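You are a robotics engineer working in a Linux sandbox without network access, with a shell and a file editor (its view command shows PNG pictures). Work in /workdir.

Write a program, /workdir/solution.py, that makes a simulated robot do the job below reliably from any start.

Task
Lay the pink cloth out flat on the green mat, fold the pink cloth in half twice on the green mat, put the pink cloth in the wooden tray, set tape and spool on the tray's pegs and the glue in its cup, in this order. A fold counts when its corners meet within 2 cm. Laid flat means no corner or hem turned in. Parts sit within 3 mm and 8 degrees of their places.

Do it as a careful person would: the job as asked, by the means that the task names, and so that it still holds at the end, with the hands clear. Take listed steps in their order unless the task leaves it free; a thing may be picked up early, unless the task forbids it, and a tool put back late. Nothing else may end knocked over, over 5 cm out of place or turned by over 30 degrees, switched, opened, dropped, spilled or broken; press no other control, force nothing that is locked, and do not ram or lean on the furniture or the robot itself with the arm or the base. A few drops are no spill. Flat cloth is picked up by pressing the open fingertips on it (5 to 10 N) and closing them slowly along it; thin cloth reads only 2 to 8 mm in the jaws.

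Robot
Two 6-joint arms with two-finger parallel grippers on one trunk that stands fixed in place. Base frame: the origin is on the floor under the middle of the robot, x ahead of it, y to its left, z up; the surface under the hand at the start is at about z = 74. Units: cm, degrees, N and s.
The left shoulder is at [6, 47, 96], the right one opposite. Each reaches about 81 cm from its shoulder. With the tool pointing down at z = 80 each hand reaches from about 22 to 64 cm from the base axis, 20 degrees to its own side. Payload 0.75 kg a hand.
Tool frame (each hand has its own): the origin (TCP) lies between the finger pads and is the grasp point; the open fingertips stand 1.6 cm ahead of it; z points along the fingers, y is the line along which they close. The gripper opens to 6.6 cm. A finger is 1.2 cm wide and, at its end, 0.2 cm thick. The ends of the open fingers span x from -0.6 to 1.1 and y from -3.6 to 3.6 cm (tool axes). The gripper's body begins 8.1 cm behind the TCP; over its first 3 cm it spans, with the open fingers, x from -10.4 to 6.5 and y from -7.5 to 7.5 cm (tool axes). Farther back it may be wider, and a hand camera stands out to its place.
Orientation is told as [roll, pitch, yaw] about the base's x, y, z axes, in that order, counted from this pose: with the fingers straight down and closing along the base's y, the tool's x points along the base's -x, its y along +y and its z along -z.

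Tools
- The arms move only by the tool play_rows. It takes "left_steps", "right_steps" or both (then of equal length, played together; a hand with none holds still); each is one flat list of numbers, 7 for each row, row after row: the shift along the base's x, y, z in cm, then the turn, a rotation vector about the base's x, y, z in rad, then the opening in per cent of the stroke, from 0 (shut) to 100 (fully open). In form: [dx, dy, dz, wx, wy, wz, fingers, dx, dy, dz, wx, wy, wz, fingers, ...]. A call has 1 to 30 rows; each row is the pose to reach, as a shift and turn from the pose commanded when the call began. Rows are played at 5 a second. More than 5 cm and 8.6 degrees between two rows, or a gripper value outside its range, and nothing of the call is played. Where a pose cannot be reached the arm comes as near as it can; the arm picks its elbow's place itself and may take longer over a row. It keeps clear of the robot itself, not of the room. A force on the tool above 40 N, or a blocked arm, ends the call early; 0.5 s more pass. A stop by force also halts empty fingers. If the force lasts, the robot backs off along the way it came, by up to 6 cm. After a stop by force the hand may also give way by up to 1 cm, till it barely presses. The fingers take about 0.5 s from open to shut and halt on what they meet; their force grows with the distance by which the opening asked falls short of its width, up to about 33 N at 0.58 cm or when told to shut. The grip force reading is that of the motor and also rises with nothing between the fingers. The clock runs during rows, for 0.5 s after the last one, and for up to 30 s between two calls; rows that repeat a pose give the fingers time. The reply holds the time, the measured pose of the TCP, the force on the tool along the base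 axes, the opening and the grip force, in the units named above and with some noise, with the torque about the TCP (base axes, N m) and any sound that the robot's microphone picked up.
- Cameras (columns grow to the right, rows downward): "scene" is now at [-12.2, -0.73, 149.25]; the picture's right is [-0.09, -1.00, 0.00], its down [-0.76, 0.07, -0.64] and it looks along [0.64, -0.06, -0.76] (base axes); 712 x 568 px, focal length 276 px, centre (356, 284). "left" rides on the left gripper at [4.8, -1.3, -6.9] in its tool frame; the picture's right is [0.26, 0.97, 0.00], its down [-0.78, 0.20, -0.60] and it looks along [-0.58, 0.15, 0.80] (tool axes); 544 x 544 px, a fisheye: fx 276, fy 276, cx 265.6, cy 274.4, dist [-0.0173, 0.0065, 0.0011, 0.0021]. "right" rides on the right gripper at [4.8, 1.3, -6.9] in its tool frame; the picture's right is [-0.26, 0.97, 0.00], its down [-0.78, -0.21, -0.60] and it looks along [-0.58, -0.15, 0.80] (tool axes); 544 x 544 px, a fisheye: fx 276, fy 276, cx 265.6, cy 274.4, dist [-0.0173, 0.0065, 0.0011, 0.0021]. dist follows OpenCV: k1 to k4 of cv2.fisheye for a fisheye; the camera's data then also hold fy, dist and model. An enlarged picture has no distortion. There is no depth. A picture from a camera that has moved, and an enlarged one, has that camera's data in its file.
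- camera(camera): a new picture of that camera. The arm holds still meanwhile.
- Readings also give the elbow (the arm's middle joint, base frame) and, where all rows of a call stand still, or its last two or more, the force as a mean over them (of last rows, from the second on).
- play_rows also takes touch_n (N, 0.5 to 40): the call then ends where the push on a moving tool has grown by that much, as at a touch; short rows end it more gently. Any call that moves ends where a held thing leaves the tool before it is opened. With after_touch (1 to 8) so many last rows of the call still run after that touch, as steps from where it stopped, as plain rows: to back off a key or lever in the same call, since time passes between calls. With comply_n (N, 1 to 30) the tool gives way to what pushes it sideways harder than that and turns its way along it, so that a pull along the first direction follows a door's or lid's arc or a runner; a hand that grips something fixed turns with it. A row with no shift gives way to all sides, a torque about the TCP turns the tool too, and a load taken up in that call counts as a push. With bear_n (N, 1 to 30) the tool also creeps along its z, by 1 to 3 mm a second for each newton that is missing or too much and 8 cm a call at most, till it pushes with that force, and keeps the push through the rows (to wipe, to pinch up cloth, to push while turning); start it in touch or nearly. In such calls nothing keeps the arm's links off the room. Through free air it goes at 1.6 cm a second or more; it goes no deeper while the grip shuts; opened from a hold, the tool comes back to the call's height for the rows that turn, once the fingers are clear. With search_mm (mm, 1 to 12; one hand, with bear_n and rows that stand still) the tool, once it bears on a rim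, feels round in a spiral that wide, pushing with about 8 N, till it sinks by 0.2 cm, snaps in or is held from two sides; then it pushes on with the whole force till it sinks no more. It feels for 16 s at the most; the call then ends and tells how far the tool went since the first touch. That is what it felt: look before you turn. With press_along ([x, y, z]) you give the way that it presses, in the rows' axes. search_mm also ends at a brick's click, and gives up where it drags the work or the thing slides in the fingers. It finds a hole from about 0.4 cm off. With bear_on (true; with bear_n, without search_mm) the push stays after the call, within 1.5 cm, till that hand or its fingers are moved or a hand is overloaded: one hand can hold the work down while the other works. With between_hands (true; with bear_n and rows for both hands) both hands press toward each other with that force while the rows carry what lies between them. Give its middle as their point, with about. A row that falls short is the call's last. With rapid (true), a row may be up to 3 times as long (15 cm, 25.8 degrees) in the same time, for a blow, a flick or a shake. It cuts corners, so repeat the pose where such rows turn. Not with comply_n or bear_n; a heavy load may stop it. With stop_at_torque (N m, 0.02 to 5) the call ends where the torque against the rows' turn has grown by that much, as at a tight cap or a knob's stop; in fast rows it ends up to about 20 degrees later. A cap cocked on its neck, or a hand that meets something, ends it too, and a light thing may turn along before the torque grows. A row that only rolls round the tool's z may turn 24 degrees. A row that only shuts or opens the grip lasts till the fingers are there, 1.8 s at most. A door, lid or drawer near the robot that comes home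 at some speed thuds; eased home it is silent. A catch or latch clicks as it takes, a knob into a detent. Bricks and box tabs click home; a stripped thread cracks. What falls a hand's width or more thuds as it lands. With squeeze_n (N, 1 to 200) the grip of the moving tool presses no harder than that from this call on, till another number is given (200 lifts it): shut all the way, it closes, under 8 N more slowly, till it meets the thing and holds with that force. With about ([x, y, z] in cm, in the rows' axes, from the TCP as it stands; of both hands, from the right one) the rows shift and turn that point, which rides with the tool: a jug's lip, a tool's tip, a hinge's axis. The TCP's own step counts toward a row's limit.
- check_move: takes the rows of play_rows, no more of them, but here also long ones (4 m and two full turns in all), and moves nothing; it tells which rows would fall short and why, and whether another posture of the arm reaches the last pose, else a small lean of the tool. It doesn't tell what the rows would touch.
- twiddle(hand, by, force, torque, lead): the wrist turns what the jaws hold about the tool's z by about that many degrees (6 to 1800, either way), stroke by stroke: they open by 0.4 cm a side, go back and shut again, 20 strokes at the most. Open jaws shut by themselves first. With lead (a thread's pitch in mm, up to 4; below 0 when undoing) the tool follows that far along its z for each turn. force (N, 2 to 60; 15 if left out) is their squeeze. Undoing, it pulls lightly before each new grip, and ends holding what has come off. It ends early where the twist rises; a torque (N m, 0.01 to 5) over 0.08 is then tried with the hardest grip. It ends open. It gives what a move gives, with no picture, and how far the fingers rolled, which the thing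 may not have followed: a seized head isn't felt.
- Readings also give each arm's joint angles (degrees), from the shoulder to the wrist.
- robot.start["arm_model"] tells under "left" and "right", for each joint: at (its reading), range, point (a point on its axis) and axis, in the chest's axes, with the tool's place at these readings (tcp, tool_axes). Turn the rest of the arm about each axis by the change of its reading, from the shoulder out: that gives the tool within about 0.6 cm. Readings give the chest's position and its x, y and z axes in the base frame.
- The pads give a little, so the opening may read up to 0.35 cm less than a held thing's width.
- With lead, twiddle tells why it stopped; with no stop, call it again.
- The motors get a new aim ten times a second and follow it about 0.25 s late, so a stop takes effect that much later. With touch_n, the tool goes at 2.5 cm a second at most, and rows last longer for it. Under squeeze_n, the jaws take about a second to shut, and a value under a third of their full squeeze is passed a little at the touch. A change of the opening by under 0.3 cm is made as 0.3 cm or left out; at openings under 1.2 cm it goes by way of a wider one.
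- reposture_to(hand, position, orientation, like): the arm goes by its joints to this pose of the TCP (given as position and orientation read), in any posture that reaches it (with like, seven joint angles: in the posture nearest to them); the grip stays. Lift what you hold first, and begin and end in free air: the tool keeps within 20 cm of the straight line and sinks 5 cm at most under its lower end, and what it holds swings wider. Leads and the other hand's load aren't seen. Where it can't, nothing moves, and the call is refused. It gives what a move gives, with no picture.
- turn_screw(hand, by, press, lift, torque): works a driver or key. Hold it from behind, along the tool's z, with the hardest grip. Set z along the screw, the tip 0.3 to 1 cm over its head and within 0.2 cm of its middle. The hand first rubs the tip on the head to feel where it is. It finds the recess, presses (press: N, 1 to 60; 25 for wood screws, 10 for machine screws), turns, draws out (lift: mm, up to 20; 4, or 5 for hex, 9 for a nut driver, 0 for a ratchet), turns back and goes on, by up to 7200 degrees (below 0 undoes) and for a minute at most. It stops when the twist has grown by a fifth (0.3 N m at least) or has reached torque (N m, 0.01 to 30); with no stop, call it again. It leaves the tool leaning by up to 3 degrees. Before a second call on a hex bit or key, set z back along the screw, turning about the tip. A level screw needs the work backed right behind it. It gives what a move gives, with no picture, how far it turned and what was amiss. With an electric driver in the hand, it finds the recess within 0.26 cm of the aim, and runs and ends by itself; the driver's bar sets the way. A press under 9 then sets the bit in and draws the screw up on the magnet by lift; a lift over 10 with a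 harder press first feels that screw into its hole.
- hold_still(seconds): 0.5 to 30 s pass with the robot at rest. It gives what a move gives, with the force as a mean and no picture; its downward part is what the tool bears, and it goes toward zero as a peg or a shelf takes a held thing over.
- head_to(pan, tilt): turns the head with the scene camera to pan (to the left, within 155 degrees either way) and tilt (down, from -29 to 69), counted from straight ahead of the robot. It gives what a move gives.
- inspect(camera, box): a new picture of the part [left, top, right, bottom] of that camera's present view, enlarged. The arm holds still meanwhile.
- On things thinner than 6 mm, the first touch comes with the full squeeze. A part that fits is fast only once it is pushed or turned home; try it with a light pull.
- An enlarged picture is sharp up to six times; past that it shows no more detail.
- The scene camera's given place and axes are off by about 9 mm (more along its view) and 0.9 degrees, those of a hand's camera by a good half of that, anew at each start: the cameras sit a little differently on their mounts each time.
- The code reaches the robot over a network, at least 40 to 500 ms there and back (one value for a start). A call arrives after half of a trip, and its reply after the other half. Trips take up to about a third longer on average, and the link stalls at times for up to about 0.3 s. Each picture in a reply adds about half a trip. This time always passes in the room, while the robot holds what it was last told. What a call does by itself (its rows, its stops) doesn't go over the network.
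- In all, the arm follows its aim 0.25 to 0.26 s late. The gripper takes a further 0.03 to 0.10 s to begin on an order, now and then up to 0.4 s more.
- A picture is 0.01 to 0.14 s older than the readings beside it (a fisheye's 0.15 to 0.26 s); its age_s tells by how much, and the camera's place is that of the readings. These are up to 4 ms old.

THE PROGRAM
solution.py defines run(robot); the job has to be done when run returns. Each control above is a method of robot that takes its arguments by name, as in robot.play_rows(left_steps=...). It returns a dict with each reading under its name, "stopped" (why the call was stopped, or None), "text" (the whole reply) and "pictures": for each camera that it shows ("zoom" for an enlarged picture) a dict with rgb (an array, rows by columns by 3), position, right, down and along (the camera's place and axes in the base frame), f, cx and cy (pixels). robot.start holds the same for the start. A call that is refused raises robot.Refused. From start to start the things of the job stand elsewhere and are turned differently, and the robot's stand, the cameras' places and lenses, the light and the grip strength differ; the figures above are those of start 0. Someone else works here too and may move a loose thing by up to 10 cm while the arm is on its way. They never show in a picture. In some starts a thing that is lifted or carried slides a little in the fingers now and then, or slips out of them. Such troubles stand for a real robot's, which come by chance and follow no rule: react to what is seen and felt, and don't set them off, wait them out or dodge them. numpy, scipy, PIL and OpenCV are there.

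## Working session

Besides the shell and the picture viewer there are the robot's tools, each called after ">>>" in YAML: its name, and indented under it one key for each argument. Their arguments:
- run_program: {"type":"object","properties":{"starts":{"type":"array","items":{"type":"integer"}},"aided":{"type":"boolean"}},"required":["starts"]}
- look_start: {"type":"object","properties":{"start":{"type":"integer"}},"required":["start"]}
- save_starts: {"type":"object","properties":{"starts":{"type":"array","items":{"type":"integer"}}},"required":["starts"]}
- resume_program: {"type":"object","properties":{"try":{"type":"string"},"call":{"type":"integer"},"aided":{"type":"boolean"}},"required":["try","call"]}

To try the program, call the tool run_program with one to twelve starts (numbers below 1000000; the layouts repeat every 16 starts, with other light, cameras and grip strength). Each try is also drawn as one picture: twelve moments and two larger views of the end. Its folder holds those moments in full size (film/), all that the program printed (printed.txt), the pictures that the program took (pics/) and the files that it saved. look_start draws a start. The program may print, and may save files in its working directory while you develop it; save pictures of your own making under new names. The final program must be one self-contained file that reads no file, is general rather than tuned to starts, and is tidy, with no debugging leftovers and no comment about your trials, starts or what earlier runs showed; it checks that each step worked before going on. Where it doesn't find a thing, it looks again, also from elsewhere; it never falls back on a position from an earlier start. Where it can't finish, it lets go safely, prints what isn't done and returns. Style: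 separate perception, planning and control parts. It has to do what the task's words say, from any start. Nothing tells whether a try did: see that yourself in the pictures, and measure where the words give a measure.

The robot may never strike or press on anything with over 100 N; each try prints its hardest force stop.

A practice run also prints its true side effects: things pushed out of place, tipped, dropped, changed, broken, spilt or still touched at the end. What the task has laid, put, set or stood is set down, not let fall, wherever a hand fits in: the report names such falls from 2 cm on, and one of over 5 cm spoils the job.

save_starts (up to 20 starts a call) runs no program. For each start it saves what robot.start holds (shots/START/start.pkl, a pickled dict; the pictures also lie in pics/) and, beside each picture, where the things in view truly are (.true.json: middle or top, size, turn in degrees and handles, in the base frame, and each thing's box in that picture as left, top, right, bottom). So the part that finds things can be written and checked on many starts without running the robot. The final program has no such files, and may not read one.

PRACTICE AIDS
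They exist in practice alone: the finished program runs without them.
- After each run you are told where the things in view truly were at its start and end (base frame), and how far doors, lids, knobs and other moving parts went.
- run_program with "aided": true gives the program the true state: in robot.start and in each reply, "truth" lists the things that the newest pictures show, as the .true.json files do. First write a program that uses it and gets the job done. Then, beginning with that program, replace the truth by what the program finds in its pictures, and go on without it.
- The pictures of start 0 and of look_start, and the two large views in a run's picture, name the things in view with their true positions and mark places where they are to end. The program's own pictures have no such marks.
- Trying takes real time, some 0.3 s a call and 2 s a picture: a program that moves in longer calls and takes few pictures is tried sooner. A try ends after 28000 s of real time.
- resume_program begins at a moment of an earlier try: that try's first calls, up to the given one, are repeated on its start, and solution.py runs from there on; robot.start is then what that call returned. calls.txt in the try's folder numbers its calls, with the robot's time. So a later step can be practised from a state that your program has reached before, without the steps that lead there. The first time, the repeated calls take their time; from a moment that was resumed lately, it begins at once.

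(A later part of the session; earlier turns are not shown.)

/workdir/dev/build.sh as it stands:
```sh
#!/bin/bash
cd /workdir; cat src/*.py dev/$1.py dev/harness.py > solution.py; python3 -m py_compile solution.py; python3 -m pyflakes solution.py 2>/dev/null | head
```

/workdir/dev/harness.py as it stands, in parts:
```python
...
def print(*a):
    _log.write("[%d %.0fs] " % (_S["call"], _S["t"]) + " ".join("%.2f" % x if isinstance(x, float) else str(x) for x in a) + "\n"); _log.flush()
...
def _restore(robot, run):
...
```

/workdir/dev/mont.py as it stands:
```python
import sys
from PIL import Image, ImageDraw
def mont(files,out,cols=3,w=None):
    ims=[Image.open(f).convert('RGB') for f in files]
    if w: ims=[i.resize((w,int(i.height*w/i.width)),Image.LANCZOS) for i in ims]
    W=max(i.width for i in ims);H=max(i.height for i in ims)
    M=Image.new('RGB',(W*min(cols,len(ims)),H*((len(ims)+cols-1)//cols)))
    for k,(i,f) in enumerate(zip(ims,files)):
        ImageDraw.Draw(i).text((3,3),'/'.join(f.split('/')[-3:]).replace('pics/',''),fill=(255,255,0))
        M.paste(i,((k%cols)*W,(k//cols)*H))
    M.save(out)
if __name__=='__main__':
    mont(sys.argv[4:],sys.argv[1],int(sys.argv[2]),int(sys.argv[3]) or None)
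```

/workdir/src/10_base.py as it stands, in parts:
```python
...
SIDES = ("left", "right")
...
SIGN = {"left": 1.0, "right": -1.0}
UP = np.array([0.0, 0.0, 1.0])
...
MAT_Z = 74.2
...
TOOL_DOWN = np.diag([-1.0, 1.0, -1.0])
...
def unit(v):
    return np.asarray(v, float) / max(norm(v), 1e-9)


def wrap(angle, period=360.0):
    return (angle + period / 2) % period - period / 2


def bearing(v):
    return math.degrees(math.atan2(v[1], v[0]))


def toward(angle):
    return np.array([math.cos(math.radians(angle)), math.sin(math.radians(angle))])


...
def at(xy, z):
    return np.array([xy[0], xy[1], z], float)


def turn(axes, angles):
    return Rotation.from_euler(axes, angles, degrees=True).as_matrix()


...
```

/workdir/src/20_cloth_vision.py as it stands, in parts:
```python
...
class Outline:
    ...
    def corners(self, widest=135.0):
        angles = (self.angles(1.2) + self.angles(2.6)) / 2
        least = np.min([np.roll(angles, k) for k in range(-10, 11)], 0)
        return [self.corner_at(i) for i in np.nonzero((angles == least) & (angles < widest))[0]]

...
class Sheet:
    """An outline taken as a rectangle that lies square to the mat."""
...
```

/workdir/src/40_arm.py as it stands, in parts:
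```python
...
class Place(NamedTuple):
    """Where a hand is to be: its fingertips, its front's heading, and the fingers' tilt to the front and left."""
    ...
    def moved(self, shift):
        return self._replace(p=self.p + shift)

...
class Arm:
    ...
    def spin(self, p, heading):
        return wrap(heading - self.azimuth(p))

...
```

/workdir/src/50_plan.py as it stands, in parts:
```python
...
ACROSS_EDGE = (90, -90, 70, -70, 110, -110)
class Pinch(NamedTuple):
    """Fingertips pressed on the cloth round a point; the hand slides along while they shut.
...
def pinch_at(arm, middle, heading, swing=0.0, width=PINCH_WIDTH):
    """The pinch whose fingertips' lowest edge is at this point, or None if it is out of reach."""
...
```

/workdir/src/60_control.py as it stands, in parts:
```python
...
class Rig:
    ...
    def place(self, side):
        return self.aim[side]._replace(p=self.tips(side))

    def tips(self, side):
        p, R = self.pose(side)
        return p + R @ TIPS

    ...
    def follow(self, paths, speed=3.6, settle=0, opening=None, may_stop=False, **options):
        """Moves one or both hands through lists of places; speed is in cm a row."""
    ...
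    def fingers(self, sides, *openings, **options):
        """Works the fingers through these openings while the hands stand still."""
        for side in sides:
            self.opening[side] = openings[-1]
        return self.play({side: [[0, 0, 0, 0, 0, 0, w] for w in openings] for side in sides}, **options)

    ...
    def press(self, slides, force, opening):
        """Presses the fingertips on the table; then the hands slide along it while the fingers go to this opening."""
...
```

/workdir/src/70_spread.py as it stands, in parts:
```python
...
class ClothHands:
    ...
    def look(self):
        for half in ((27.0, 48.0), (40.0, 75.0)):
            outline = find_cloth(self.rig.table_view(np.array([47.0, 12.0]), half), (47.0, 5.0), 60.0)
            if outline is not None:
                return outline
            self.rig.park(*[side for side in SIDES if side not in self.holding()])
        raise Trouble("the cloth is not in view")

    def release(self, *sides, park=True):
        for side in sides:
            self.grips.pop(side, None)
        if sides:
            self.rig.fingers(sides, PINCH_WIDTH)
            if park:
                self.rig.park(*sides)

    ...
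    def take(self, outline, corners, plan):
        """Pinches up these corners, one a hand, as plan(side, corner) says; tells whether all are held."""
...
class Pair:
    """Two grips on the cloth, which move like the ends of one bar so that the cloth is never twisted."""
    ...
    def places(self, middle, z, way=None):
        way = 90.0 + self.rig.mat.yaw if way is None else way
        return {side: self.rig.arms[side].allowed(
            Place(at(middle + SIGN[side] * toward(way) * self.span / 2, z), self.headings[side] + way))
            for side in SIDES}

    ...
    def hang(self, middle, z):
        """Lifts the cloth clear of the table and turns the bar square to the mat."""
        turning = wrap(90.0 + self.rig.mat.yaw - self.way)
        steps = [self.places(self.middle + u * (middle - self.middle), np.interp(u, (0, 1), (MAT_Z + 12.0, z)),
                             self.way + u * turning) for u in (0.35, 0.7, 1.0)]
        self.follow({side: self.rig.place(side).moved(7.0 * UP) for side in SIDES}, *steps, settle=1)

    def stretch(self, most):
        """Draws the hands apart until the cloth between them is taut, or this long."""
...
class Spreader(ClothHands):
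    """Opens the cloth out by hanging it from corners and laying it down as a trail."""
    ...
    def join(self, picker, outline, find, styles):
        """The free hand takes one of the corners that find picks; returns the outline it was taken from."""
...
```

View /tmp/m.png

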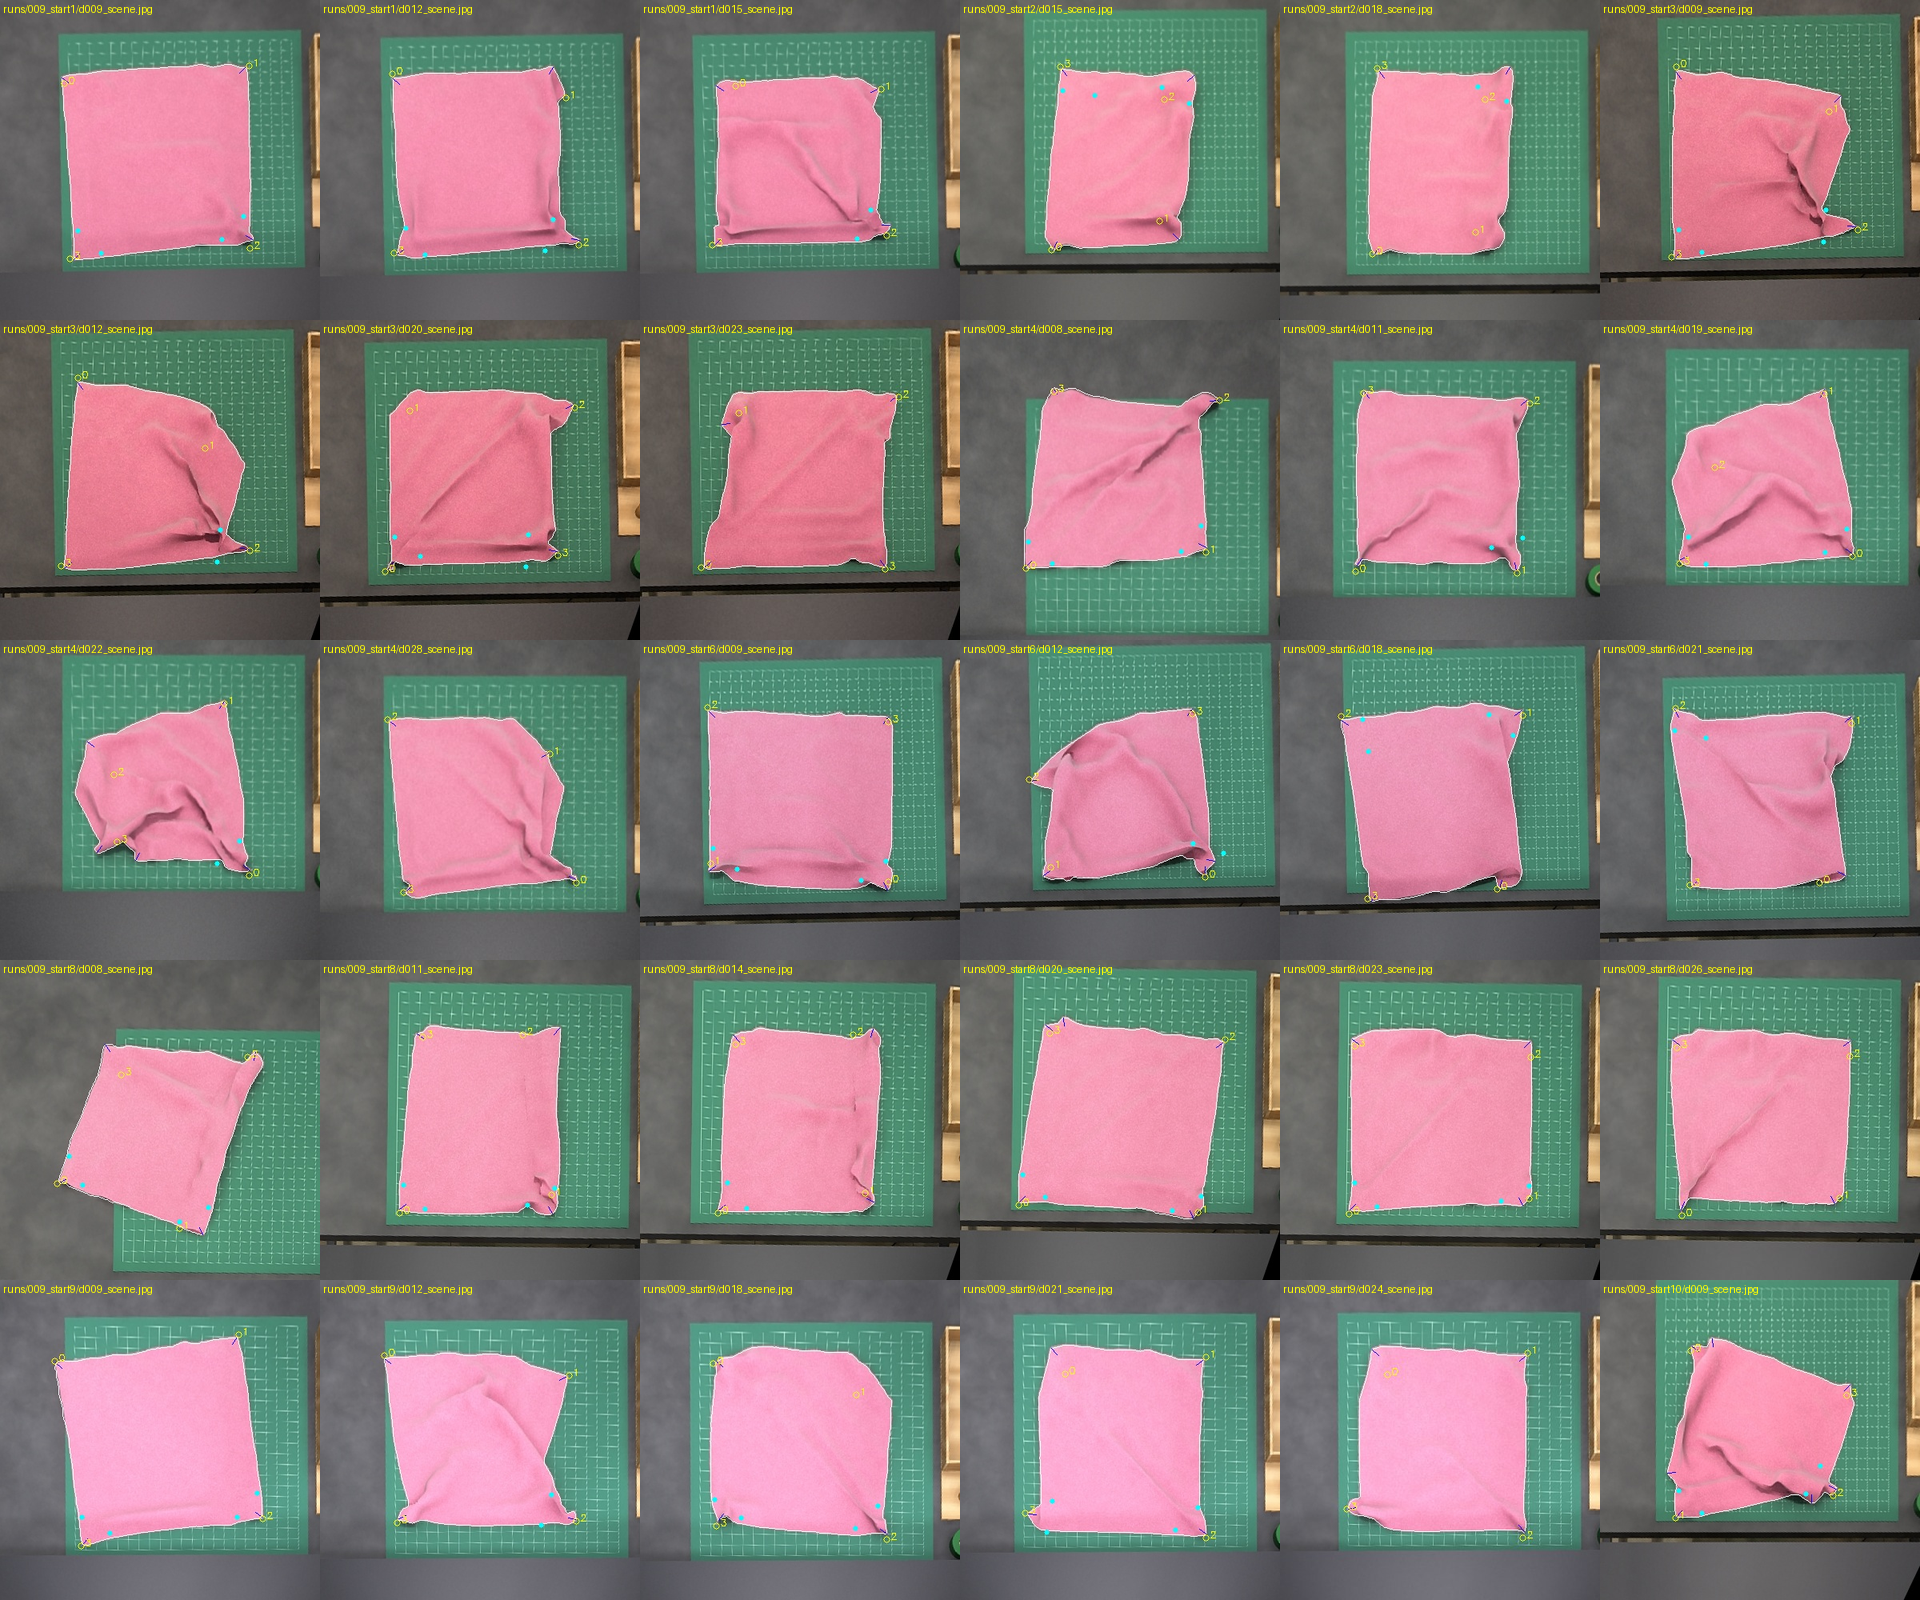

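```bash
cd /workdir && sed -n '/FLAT$/,$p' runs/009_start7/log.txt | cut -c1-200; ls runs/009_start7/pics | tail -12; python3 dev/mont.py /tmp/m.png 4 480 runs/009_start7/d01{1,2,3,4,5,6,8,9}*.jpg; tail -32 runs/009_start7/calls.txt | cut -c1-120
```

```text
[59 161s] FLAT
[60 161s]   look d010_scene.jpg cover 0.97 [[62.1, 11.6, 74.7], [60.3, -21.9, 74.3], [27.6, -23.8, 74.7], [26.6, 10.9, 74.3]] 0.96
[67 177s]   pinch left [59.2 12.5] head -69 tilt 24 swing 110 err [-1.7 -0.1  0.1] roll 1.3 w 0.18 F [11.5, -4.6, 8.5]
[67 177s]   pinch right [ 57.8 -19.4] head -269 tilt 0 swing -90 err [-2.5 -0.5 -0.1] roll -1.1 w 0.21 F [9.8, 3.8, 8.9]
[68 178s]   take [('left', array([61.5, 13.3]), 85), ('right', array([ 60.7, -21.3]), 115)] -> True [0.18, 0.21]
[68 178s] fold1 ('X', 6.0, 30) True
[70 183s]   look d013_scene.jpg cover 0.29 [[31.2, 8.4, 78.2], [35.0, -23.1, 75.5], [28.0, -23.4, 74.5], [29.2, 11.4, 74.3]] 0.45
[77 193s]   look d016_scene.jpg cover 0.44 [[33.9, 10.7, 75.1], [34.9, -23.0, 74.4], [27.9, -23.4, 74.5], [29.2, 11.4, 74.3]] 0.45
[78 193s]   look d017_scene.jpg cover 0.44 [[33.9, 10.7, 75.1], [34.9, -23.0, 74.4], [27.9, -23.4, 74.5], [29.2, 11.4, 74.3]] 0.45
[81 205s]   pinch right [ 35.9 -19.5] head -1 tilt 0 swing -90 err [ 1.2  2.8 -0. ] roll 1.4 w 0.36 F [-4.5, -6.9, 8.3]
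[82 206s] fold2 width 0.34
[84 211s]   look d018_scene.jpg cover 0.16 [[34.0, 10.4, 75.0], [34.2, 4.7, 77.6], [27.7, 4.0, 77.0], [29.1, 10.8, 74.3]] 0.22
[90 220s]   look d020_scene.jpg cover 0.23 [[34.6, 10.6, 74.5], [36.4, 11.2, 75.7], [28.5, 9.9, 74.3], [29.1, 10.8, 74.3]] 0.24
[90 220s] real time 609
094_right.json
094_right.png
100_zoom.json
100_zoom.png
101_zoom.json
101_zoom.png
109_zoom.json
109_zoom.png
110_right.json
110_right.png
115_zoom.json
115_zoom.png
59 161.5 s inspect
60 162.1 s inspect
61 166.5 s play_rows
62 166.7 s camera
63 167.1 s camera
64 169.6 s play_rows
65 170.7 s play_rows
66 171.8 s play_rows
67 176.6 s play_rows
68 177.7 s play_rows
69 183.0 s play_rows
70 183.3 s inspect
71 183.8 s camera
72 184.1 s camera
73 185.3 s play_rows
74 187.1 s play_rows
75 188.8 s play_rows
76 192.9 s play_rows
77 193.1 s inspect
78 193.6 s inspect
79 198.8 s play_rows
80 199.9 s play_rows
81 204.8 s play_rows
82 205.8 s play_rows
83 210.8 s play_rows
84 210.9 s inspect
85 211.4 s camera
86 212.7 s play_rows
87 214.5 s play_rows
88 215.6 s play_rows
89 220.3 s play_rows
90 220.5 s inspect
```

View /tmp/m.png

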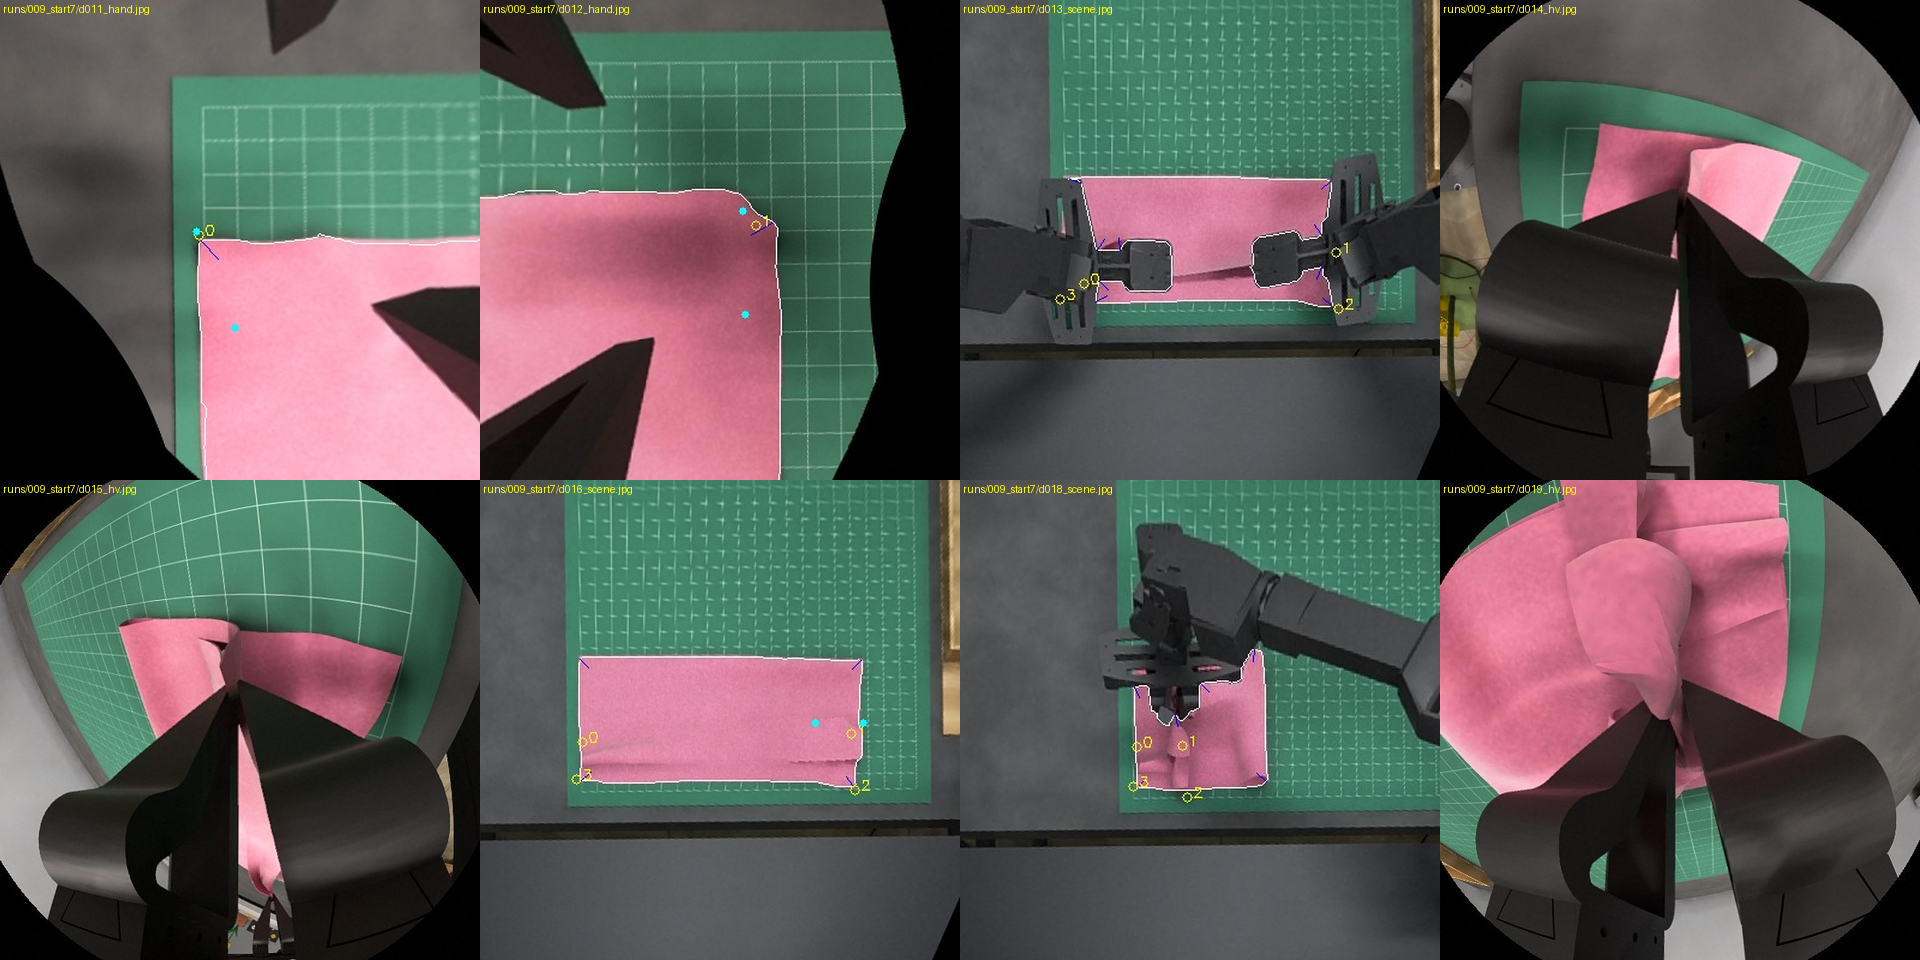

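```bash
cd /workdir && cat > dev/r4.py <<'E'

def edge_pinch(arm, point, inward, width=6.0, off=0.6, side=None):
    """Across an edge; the inner finger stays where it is."""
    opts = []
    for rank, swing in enumerate(ACROSS_EDGE):
        c = toward(bearing(inward) + swing - np.sign(swing) * 90.0)
        outer = point - inward * off
        p = pinch_at(arm, outer + c * width / 2, bearing(inward) + swing, swing, width)
        if p: opts.append((5.0 * rank + abs(p.place.tilt) + 0.2 * abs(arm.spin(point, p.place.heading)), rank, p._replace(slide=c * width / 2)))
    return min(opts)[2] if opts else None

def fold_path(w, targets, apex, roll=0.0, z=1.0):
    rig = w.rig; paths = {}
    for s, (xy, heading) in targets.items():
        a = rig.place(s); way = unit(a.p[:2] - xy)
        r = roll * np.sign(way @ toward(heading + 90)) if abs(way @ toward(heading + 90)) > .8 else 0.0
        t = roll * np.sign(way @ toward(heading)) if abs(way @ toward(heading)) > .8 else 0.0
        paths[s] = [Place(at(a.p[:2] + u * (xy - a.p[:2]), MAT_Z + z + h * apex), a.heading + u * wrap(heading - a.heading), a.tilt * (1 - u) + u * t, u * r) for u, h in ((0.15, 0.5), (0.4, 1.0), (0.6, 1.0), (0.85, 0.45), (1.0, 0.0))]
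    rig.follow(paths, speed=2.0, settle=2)

def both(rig, *shifts, **k):
    rig.follow({s: [rig.place(s).moved(x) for x in shifts] for s in SIDES}, **k)

def fold1(w, kind, inset=1.8, width=6.0):
    rig = w.rig; o = w.look(); sh = Sheet(o, rig.mat); fl, nl, nr, fr = sh.corners
    far = {"left": fl, "right": fr}; near = {"left": nl, "right": nr}
    down = unit(nl.xy + nr.xy - fl.xy - fr.xy); left = unit(fl.xy - fr.xy); L = width - 0.6
    if kind in "BC":
        ok = w.take(o, near, lambda s, c: edge_pinch(rig.arms[s], c.xy - SIGN[s] * left * inset, -down, width))
    else:
        ok = w.take(o, far, lambda s, c: edge_pinch(rig.arms[s], c.xy - SIGN[s] * left * inset, down, width))
    if not ok: return
    if kind == "B":
        pair = Pair(rig, o); y = pair.middle[1]; x0 = 28.0
        pair.hang(np.array([x0, y]), MAT_Z + 33.0); print("span", pair.span)
        pair.follow(pair.places(np.array([x0 - 3, y]), MAT_Z + 32.0), settle=4)
        pair.follow(pair.places(np.array([x0 + 26, y]), MAT_Z + 9.0), speed=2.0)
        o = w.look(); sh = Sheet(o, rig.mat); near = {"left": sh.corners[1], "right": sh.corners[2]}
        mid = (near["left"].xy + near["right"].xy) / 2; way = bearing(near["left"].xy - near["right"].xy); down = toward(way + 90); q = mid - down * L
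        pair.follow(pair.places(q - down * 11, MAT_Z + 10.0, way), pair.places(q - down * 3, MAT_Z + 4.0, way), pair.places(q, MAT_Z + 1.0, way), speed=2.0, settle=1)
        w.look()
        rig.press({s: down * width / 2 for s in SIDES}, 3.0, width)
        w.release(*SIDES); w.look(); return
    if kind == "C":
        fold_path(w, {s: (far[s].xy - SIGN[s] * left * inset + down * L, w.grips[s].place.heading) for s in SIDES}, 10.0, 0.0, z=1.5)
        w.look(); rig.fingers(SIDES, 4.0); w.look(); both(rig, at(-down * 2, 0.3), at(-down * 5, 1.0), speed=1.0)
        w.release(*SIDES); w.look(); return
    t = {s: (near[s].xy - SIGN[s] * left * inset - down * L, bearing(down) + 90 * np.sign(w.grips[s].swing)) for s in SIDES}
    fold_path(w, t, 10.0, 0.0, z=1.0); w.look()
    if kind == "A":
        rig.fingers(SIDES, 5.0); w.look()
        rig.follow({s: [Place(at(t[s][0] + down * d, MAT_Z + 0.6), t[s][1]) for d in (1, 8.5)] for s in SIDES}, speed=0.7); print([rig.tips(s) for s in SIDES]); w.look()
        both(rig, 5 * UP)
        spots = {s: Place(at(t[s][0] - down * 2.0, MAT_Z + 1.0), t[s][1]) for s in SIDES}
        rig.follow({s: [p.moved(4 * UP), p.moved(3 * UP), p] for s, p in spots.items()}, opening=0.3, speed=2.0, settle=1)
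        rig.press({s: down * 3.3 for s in SIDES}, 2.0, 6.6)
    w.release(*SIDES); w.look()

def run(robot):
    q = open("/workdir/dev/queue").read().strip().split("\n"); open("/workdir/dev/queue", "w").write("\n".join(q[1:]))
    rig = _restore(robot, "009"); w = Spreader(rig); print(q[0]); eval(q[0])
E
printf 'fold1(w,"A")\nfold1(w,"B")\nfold1(w,"C",6.5)\n' > dev/queue; dev/build.sh r4
```

```text
(no output)
```

>>> resume_program:
  try: "009_start7"
  call: 59
  aided: true

```text
start 7: the program ran to its end; ended at 206 s after 22 calls; force stops 0; side effects: none; picture: runs/010_start7/film.png
truly, at the start (base frame, cm): pink cloth middle [47.5, 32.1, 76.5], its own corners [[36.7, 33.5, 74.3], [43.6, 27.7, 74.1], [43.6, 23.8, 74.6], [50.9, 37.3, 74.1]], 20% lying open; green mat top [49.0, -10.0, 74.2], turned -90.0 degrees; wooden tray top [56.0, -47.0, 74.5], turned -90.0 degrees; narrow green tape roll middle [29.9, -39.7, 74.8], turned -175.0 degrees; copper wire spool middle [30.6, -46.9, 76.0], turned 172.0 degrees; small white glue bottle middle [30.0, -54.9, 78.7], turned -167.0 degrees; wooden tray middle [51.5, -47.0, 75.7], turned -90.0 degrees
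truly, at the end (base frame, cm): pink cloth middle [32.4, -6.2, 74.5], its own corners [[26.2, 11.6, 75.6], [27.7, -21.1, 74.5], [22.0, -22.2, 73.5], [27.7, 11.4, 74.3]], 46% lying open; green mat top [49.0, -10.0, 74.2], turned -90.0 degrees; wooden tray top [56.0, -47.0, 74.5], turned -90.0 degrees; narrow green tape roll middle [29.9, -39.7, 74.8], turned -175.0 degrees; copper wire spool middle [30.6, -46.9, 76.0], turned 172.0 degrees; small white glue bottle middle [30.0, -54.9, 78.7], turned -167.0 degrees; wooden tray middle [51.5, -47.0, 75.7], turned -90.0 degrees
```

>>> resume_program:
  try: "009_start7"
  call: 59
  aided: true

```text
start 7: the program ran to its end; ended at 202 s after 18 calls; force stops 0; side effects: none; picture: runs/011_start7/film.png
truly, at the start (base frame, cm): pink cloth middle [47.5, 32.1, 76.5], its own corners [[36.7, 33.5, 74.3], [43.6, 27.7, 74.1], [43.6, 23.8, 74.6], [50.9, 37.3, 74.1]], 20% lying open; green mat top [49.0, -10.0, 74.2], turned -90.0 degrees; wooden tray top [56.0, -47.0, 74.5], turned -90.0 degrees; narrow green tape roll middle [29.9, -39.7, 74.8], turned -175.0 degrees; copper wire spool middle [30.6, -46.9, 76.0], turned 172.0 degrees; small white glue bottle middle [30.0, -54.9, 78.7], turned -167.0 degrees; wooden tray middle [51.5, -47.0, 75.7], turned -90.0 degrees
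truly, at the end (base frame, cm): pink cloth middle [35.1, -6.2, 74.5], its own corners [[26.3, 9.9, 74.3], [26.8, -19.2, 76.1], [31.5, -23.4, 74.8], [31.0, 11.5, 74.5]], 49% lying open; green mat top [49.0, -10.0, 74.2], turned -90.0 degrees; wooden tray top [56.0, -47.0, 74.5], turned -90.0 degrees; narrow green tape roll middle [29.9, -39.7, 74.8], turned -175.0 degrees; copper wire spool middle [30.6, -46.9, 76.0], turned 172.0 degrees; small white glue bottle middle [30.0, -54.9, 78.7], turned -167.0 degrees; wooden tray middle [51.5, -47.0, 75.7], turned -90.0 degrees
```

>>> resume_program:
  try: "009_start7"
  call: 59
  aided: true

```text
start 7: the program ran to its end; ended at 179 s after 10 calls; force stops 0; side effects: kit cloth is still touched; picture: runs/012_start7/film.png
truly, at the start (base frame, cm): pink cloth middle [47.5, 32.1, 76.5], its own corners [[36.7, 33.5, 74.3], [43.6, 27.7, 74.1], [43.6, 23.8, 74.6], [50.9, 37.3, 74.1]], 20% lying open; green mat top [49.0, -10.0, 74.2], turned -90.0 degrees; wooden tray top [56.0, -47.0, 74.5], turned -90.0 degrees; narrow green tape roll middle [29.9, -39.7, 74.8], turned -175.0 degrees; copper wire spool middle [30.6, -46.9, 76.0], turned 172.0 degrees; small white glue bottle middle [30.0, -54.9, 78.7], turned -167.0 degrees; wooden tray middle [51.5, -47.0, 75.7], turned -90.0 degrees
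truly, at the end (base frame, cm): pink cloth middle [44.5, -5.9, 74.5], its own corners [[60.8, 12.3, 74.9], [60.0, -21.3, 74.3], [27.2, -23.3, 74.3], [30.0, 10.6, 74.6]], 90% lying open; green mat top [49.0, -10.0, 74.2], turned -90.0 degrees; wooden tray top [56.0, -47.0, 74.5], turned -90.0 degrees; narrow green tape roll middle [29.9, -39.7, 74.8], turned -175.0 degrees; copper wire spool middle [30.6, -46.9, 76.0], turned 172.0 degrees; small white glue bottle middle [30.0, -54.9, 78.7], turned -167.0 degrees; wooden tray middle [51.5, -47.0, 75.7], turned -90.0 degrees
```

```bash
cd /workdir; for d in runs/01[012]*; do echo $d; cut -c1-170 $d/log.txt; done; python3 dev/mont.py /tmp/m.png 5 380 runs/01[012]*/d*scene.jpg
```

```text
runs/010_start7
[1 163s] fold1(w,"A")
[2 163s]   look d001_scene.jpg cover 0.97 [[62.1, 11.6, 74.7], [60.3, -21.9, 74.3], [27.6, -23.8, 74.7], [26.6, 10.9, 74.3]] 0.96
[9 178s]   pinch left [58.8 11.5] head -89 tilt 40 swing 90 err [-2.2  0.6  0.2] roll 1.2 w 0.21 F [1.9, 0.1, 9.6]
[9 178s]   pinch right [ 57.7 -19.6] head -269 tilt 0 swing -90 err [-2.6 -0.1  0.1] roll -0.9 w 0.21 F [11.6, 4.2, 8.4]
[10 180s]   take [('left', array([61.5, 13.3]), 85), ('right', array([ 60.8, -21.2]), 115)] -> True [0.21, 0.21]
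[12 185s]   look d004_scene.jpg cover 0.34 [[32.1, 11.2, 77.1], [34.5, -22.3, 74.5], [28.0, -23.7, 74.5], [28.0, 11.1, 74.3]] 0.46
[14 186s]   look d005_scene.jpg cover 0.33 [[32.7, 12.0, 74.5], [34.7, -21.9, 74.5], [28.0, -23.6, 74.5], [28.0, 11.1, 74.3]] 0.46
[15 191s] [array([23.2, 10.2, 75. ]), array([ 24.7, -20.2,  75.2])]
[16 191s]   look d006_scene.jpg cover 0.30 [[32.3, 12.0, 74.4], [33.6, -21.6, 74.5], [28.0, -23.7, 74.4], [28.0, 11.1, 74.3]] 0.46
[22 206s]   look d007_scene.jpg cover 0.45 [[26.2, 11.6, 75.6], [27.7, -21.1, 74.5], [22.0, -22.2, 73.5], [27.7, 11.4, 74.3]] 0.46
[22 206s] real time 519
runs/011_start7
[1 163s] fold1(w,"B")
[2 163s]   look d001_scene.jpg cover 0.97 [[62.1, 11.6, 74.7], [60.3, -21.9, 74.3], [27.6, -23.8, 74.7], [26.6, 10.9, 74.3]] 0.96
[7 176s]   pinch left [28.6 10.5] head -88 tilt 0 swing -90 err [1.9 0.2 0.1] roll 0.0 w 0.49 F [-5.5, 4.9, 7.7]
[7 176s]   pinch right [ 29.7 -19.8] head 92 tilt 0 swing 90 err [ 2.3 -0.1 -0.1] roll 0.2 w 0.18 F [-4.1, -3.0, 9.2]
[8 177s]   take [('left', array([26.2, 12.1]), 97), ('right', array([ 27.7, -21.9]), 84)] -> True [0.18, 0.18]
[9 180s] span 30.70
[12 187s]   look d004_scene.jpg cover 0.91 [[27.2, 10.4, 74.7], [30.2, -19.3, 76.3], [54.3, -23.0, 83.0], [54.3, 10.9, 82.4]] 0.69
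[14 191s]   look d005_scene.jpg cover 0.34 [[28.3, 10.0, 74.3], [30.5, -19.4, 76.3], [35.8, -22.4, 75.9], [33.0, 11.3, 75.5]] 0.46
[18 202s]   look d006_scene.jpg cover 0.48 [[26.3, 9.9, 74.3], [26.8, -19.2, 76.1], [31.5, -23.4, 74.8], [31.0, 11.5, 74.5]] 0.49
[18 202s] real time 80
runs/012_start7
[1 163s] fold1(w,"C",6.5)
[2 163s]   look d001_scene.jpg cover 0.97 [[62.1, 11.6, 74.7], [60.3, -21.9, 74.3], [27.6, -23.8, 74.7], [26.6, 10.9, 74.3]] 0.96
[9 178s]   pinch left [28.5  5.8] head -88 tilt 0 swing -90 err [3.2 1.7 0.1] roll -1.1 w 0.18 F [-6.7, 25.9, 8.7]
[9 178s]   pinch right [ 29.8 -15.1] head 92 tilt 0 swing 90 err [ 3.8 -0.6 -0. ] roll -0.2 w 0.00 F [-5.7, -21.4, 8.6]
[10 179s]   take [('left', array([26.2, 12.1]), 97), ('right', array([ 27.7, -21.9]), 84)] -> False [0.18, 0.0]
[10 179s] real time 34
```

```bash
cd /workdir && python3 dev/mont.py /tmp/m.png 4 480 runs/010*/d00[4-7]*scene.jpg runs/011*/d00[4-6]*scene.jpg
```

```text
(no output)
```

View /tmp/m.png

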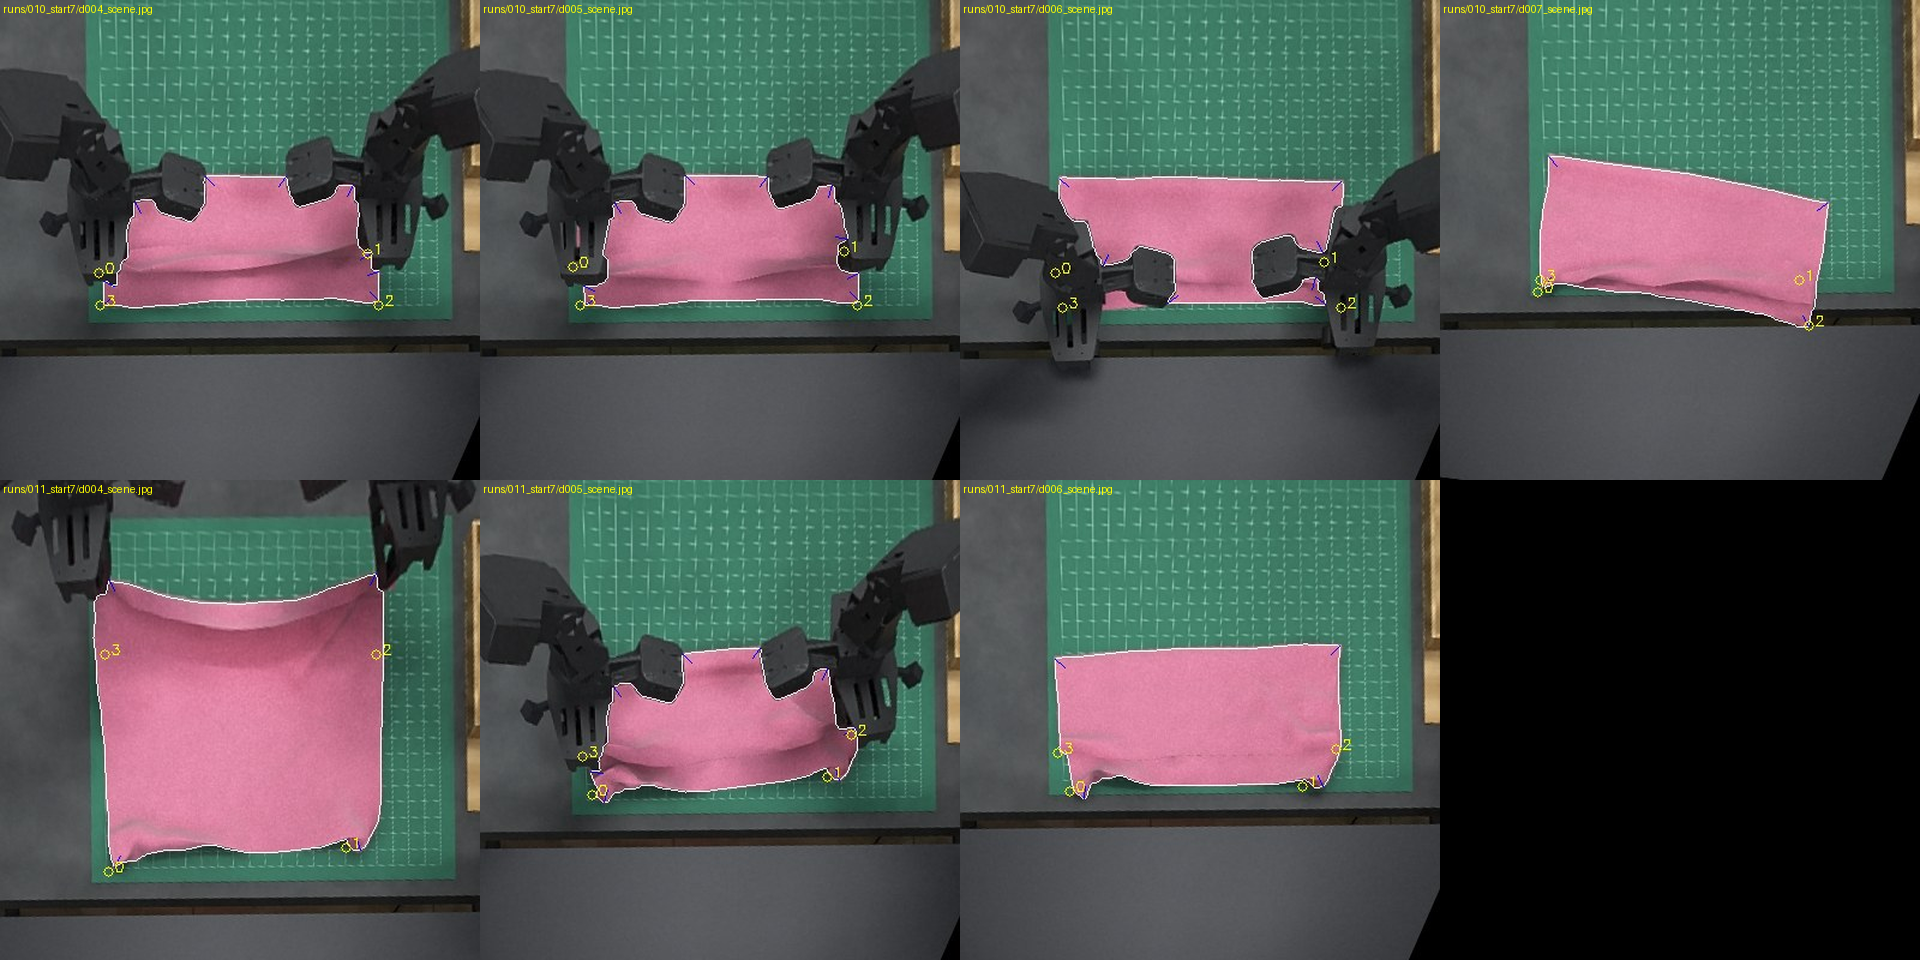

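```bash
cd /workdir && python3 - <<'E'
s=open('dev/r4.py').read()
a=s.index('def run(robot)')
s=s[:a]+'''
def tilted(arm, middle, heading, tilt, swing, width):
    edge = turn("ZY", [heading, -tilt]) @ TOOL_DOWN @ [0.55 * np.clip(tilt / 6.0, -1.0, 1.0), 0.0, 0.0]
    return Pinch(Place(at(middle, MAT_Z) - edge, heading, tilt), middle, width, swing)

def sheet(w):
    o = w.look(); fl, nl, nr, fr = Sheet(o, w.rig.mat).corners
    return o, {"left": fl, "right": fr}, {"left": nl, "right": nr}, unit(nl.xy + nr.xy - fl.xy - fr.xy), unit(fl.xy - fr.xy + nl.xy - nr.xy)

def inboard(w, inset=8.0, width=6.0, roll=0.0, z=1.5):
    rig = w.rig; o, far, near, down, left = sheet(w); L = width - 0.6
    ok = w.take(o, near, lambda s, c: tilted(rig.arms[s], c.xy - SIGN[s] * left * inset - down * (width / 2 - 0.6), bearing(-SIGN[s] * left), 24.0, 0, width)._replace(slide=-down * width / 2))
    if not ok: return
    paths = {}
    for s in SIDES:
        a = rig.place(s); xy = far[s].xy - SIGN[s] * left * inset + down * L
        paths[s] = [a._replace(p=at(a.p[:2] + u * (xy - a.p[:2]), MAT_Z + z + h * 10)) for u, h in ((0.15, 0.5), (0.4, 1.0), (0.6, 1.0), (0.85, 0.45), (1.0, 0.0))]
    rig.follow(paths, speed=2.0, settle=2)
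    w.look(); rig.fingers(SIDES, 4.0); w.look(); both(rig, at(-down * 2, 0.3), at(-down * 5, 1.0), speed=1.0)
    w.release(*SIDES); w.look()

def diag_pinch(arm, corner, inward, width):
    return pinch_at(arm, corner.xy + inward * (width / 2 + 0.8), bearing(inward), 0.0, width)

def layfold(w, width=5.0):
    rig = w.rig; o, far, near, down, left = sheet(w)
    ok = w.take(o, near, lambda s, c: diag_pinch(rig.arms[s], c, unit(-down - SIGN[s] * left), width))
    if not ok: return
    pair = Pair(rig, o); y = pair.middle[1]; x0 = 27.0; g = (width / 2 + 0.8) * 0.707
    pair.hang(np.array([x0, y]), MAT_Z + 38.0); print("span", pair.span); pair.stretch(30.0); print("span", pair.span)
    pair.follow(pair.places(np.array([x0 - 3, y]), MAT_Z + 37.0), settle=4)
    pair.follow(pair.places(np.array([x0 + 26, y]), MAT_Z + 11.0), speed=2.0)
    o, far, near, down, left = sheet(w)
    mid = (near["left"].xy + near["right"].xy) / 2; way = bearing(near["left"].xy - near["right"].xy); down = toward(way + 90); q = mid - down * g
    pair.follow(pair.places(q - down * 13, MAT_Z + 12.0, way), pair.places(q - down * 3, MAT_Z + 4.0, way), pair.places(q, MAT_Z + 0.8, way), speed=2.0, settle=1)
    w.look(); rig.fingers(SIDES, 3.0); both(rig, 5 * UP)
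    w.release(*SIDES); w.look()

def twist(w, width=5.0):
    rig = w.rig; o, far, near, down, left = sheet(w)
    ok = w.take(o, near, lambda s, c: diag_pinch(rig.arms[s], c, unit(-down - SIGN[s] * left), width))
    if not ok: return
    g = (width / 2 + 0.8) * 0.707; span = Pair(rig, o).span; mid = (far["left"].xy + far["right"].xy) / 2 + down * g
    fold_path(w, {s: (mid + SIGN[s] * left * span / 2, bearing(down - SIGN[s] * left)) for s in SIDES}, 13.0, 0.0, z=1.0)
    w.look(); rig.fingers(SIDES, 3.0); both(rig, 5 * UP)
    w.release(*SIDES); w.look()

'''+s[a:]
open('dev/r4.py','w').write(s)
E
printf 'inboard(w)\nlayfold(w)\ntwist(w)\n' > dev/queue; dev/build.sh r4
```

```text
(no output)
```

>>> resume_program:
  try: "009_start7"
  call: 59
  aided: true

```text
start 7: the program ran to its end; ended at 194 s after 17 calls; force stops 0; side effects: none; picture: runs/013_start7/film.png
truly, at the start (base frame, cm): pink cloth middle [47.5, 32.1, 76.5], its own corners [[36.7, 33.5, 74.3], [43.6, 27.7, 74.1], [43.6, 23.8, 74.6], [50.9, 37.3, 74.1]], 20% lying open; green mat top [49.0, -10.0, 74.2], turned -90.0 degrees; wooden tray top [56.0, -47.0, 74.5], turned -90.0 degrees; narrow green tape roll middle [29.9, -39.7, 74.8], turned -175.0 degrees; copper wire spool middle [30.6, -46.9, 76.0], turned 172.0 degrees; small white glue bottle middle [30.0, -54.9, 78.7], turned -167.0 degrees; wooden tray middle [51.5, -47.0, 75.7], turned -90.0 degrees
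truly, at the end (base frame, cm): pink cloth middle [53.0, -5.6, 74.5], its own corners [[61.4, 12.2, 74.9], [59.3, -21.1, 74.3], [51.3, -21.3, 75.0], [55.8, 7.4, 74.9]], 48% lying open; green mat top [49.0, -10.0, 74.2], turned -90.0 degrees; wooden tray top [56.0, -47.0, 74.5], turned -90.0 degrees; narrow green tape roll middle [29.9, -39.7, 74.8], turned -175.0 degrees; copper wire spool middle [30.6, -46.9, 76.0], turned 172.0 degrees; small white glue bottle middle [30.0, -54.9, 78.7], turned -167.0 degrees; wooden tray middle [51.5, -47.0, 75.7], turned -90.0 degrees
```

>>> resume_program:
  try: "009_start7"
  call: 59
  aided: true

```text
start 7: the program ran to its end; ended at 181 s after 8 calls; force stops 0; side effects: kit cloth is still touched; picture: runs/014_start7/film.png
truly, at the start (base frame, cm): pink cloth middle [47.5, 32.1, 76.5], its own corners [[36.7, 33.5, 74.3], [43.6, 27.7, 74.1], [43.6, 23.8, 74.6], [50.9, 37.3, 74.1]], 20% lying open; green mat top [49.0, -10.0, 74.2], turned -90.0 degrees; wooden tray top [56.0, -47.0, 74.5], turned -90.0 degrees; narrow green tape roll middle [29.9, -39.7, 74.8], turned -175.0 degrees; copper wire spool middle [30.6, -46.9, 76.0], turned 172.0 degrees; small white glue bottle middle [30.0, -54.9, 78.7], turned -167.0 degrees; wooden tray middle [51.5, -47.0, 75.7], turned -90.0 degrees
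truly, at the end (base frame, cm): pink cloth middle [43.8, -6.1, 74.6], its own corners [[60.5, 12.4, 74.5], [59.3, -21.4, 74.3], [28.6, -22.3, 79.9], [25.2, 9.6, 74.2]], 91% lying open; green mat top [49.0, -10.0, 74.2], turned -90.0 degrees; wooden tray top [56.0, -47.0, 74.5], turned -90.0 degrees; narrow green tape roll middle [29.9, -39.7, 74.8], turned -175.0 degrees; copper wire spool middle [30.6, -46.9, 76.0], turned 172.0 degrees; small white glue bottle middle [30.0, -54.9, 78.7], turned -167.0 degrees; wooden tray middle [51.5, -47.0, 75.7], turned -90.0 degrees
```

>>> resume_program:
  try: "009_start7"
  call: 59
  aided: true

```text
start 7: the program ran to its end; ended at 180 s after 8 calls; force stops 0; side effects: kit cloth is still touched; picture: runs/015_start7/film.png
truly, at the start (base frame, cm): pink cloth middle [47.5, 32.1, 76.5], its own corners [[36.7, 33.5, 74.3], [43.6, 27.7, 74.1], [43.6, 23.8, 74.6], [50.9, 37.3, 74.1]], 20% lying open; green mat top [49.0, -10.0, 74.2], turned -90.0 degrees; wooden tray top [56.0, -47.0, 74.5], turned -90.0 degrees; narrow green tape roll middle [29.9, -39.7, 74.8], turned -175.0 degrees; copper wire spool middle [30.6, -46.9, 76.0], turned 172.0 degrees; small white glue bottle middle [30.0, -54.9, 78.7], turned -167.0 degrees; wooden tray middle [51.5, -47.0, 75.7], turned -90.0 degrees
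truly, at the end (base frame, cm): pink cloth middle [43.8, -6.0, 74.6], its own corners [[60.4, 12.4, 74.5], [59.3, -21.4, 74.3], [28.7, -22.7, 79.9], [25.2, 9.4, 74.2]], 90% lying open; green mat top [49.0, -10.0, 74.2], turned -90.0 degrees; wooden tray top [56.0, -47.0, 74.5], turned -90.0 degrees; narrow green tape roll middle [29.9, -39.7, 74.8], turned -175.0 degrees; copper wire spool middle [30.6, -46.9, 76.0], turned 172.0 degrees; small white glue bottle middle [30.0, -54.9, 78.7], turned -167.0 degrees; wooden tray middle [51.5, -47.0, 75.7], turned -90.0 degrees
```

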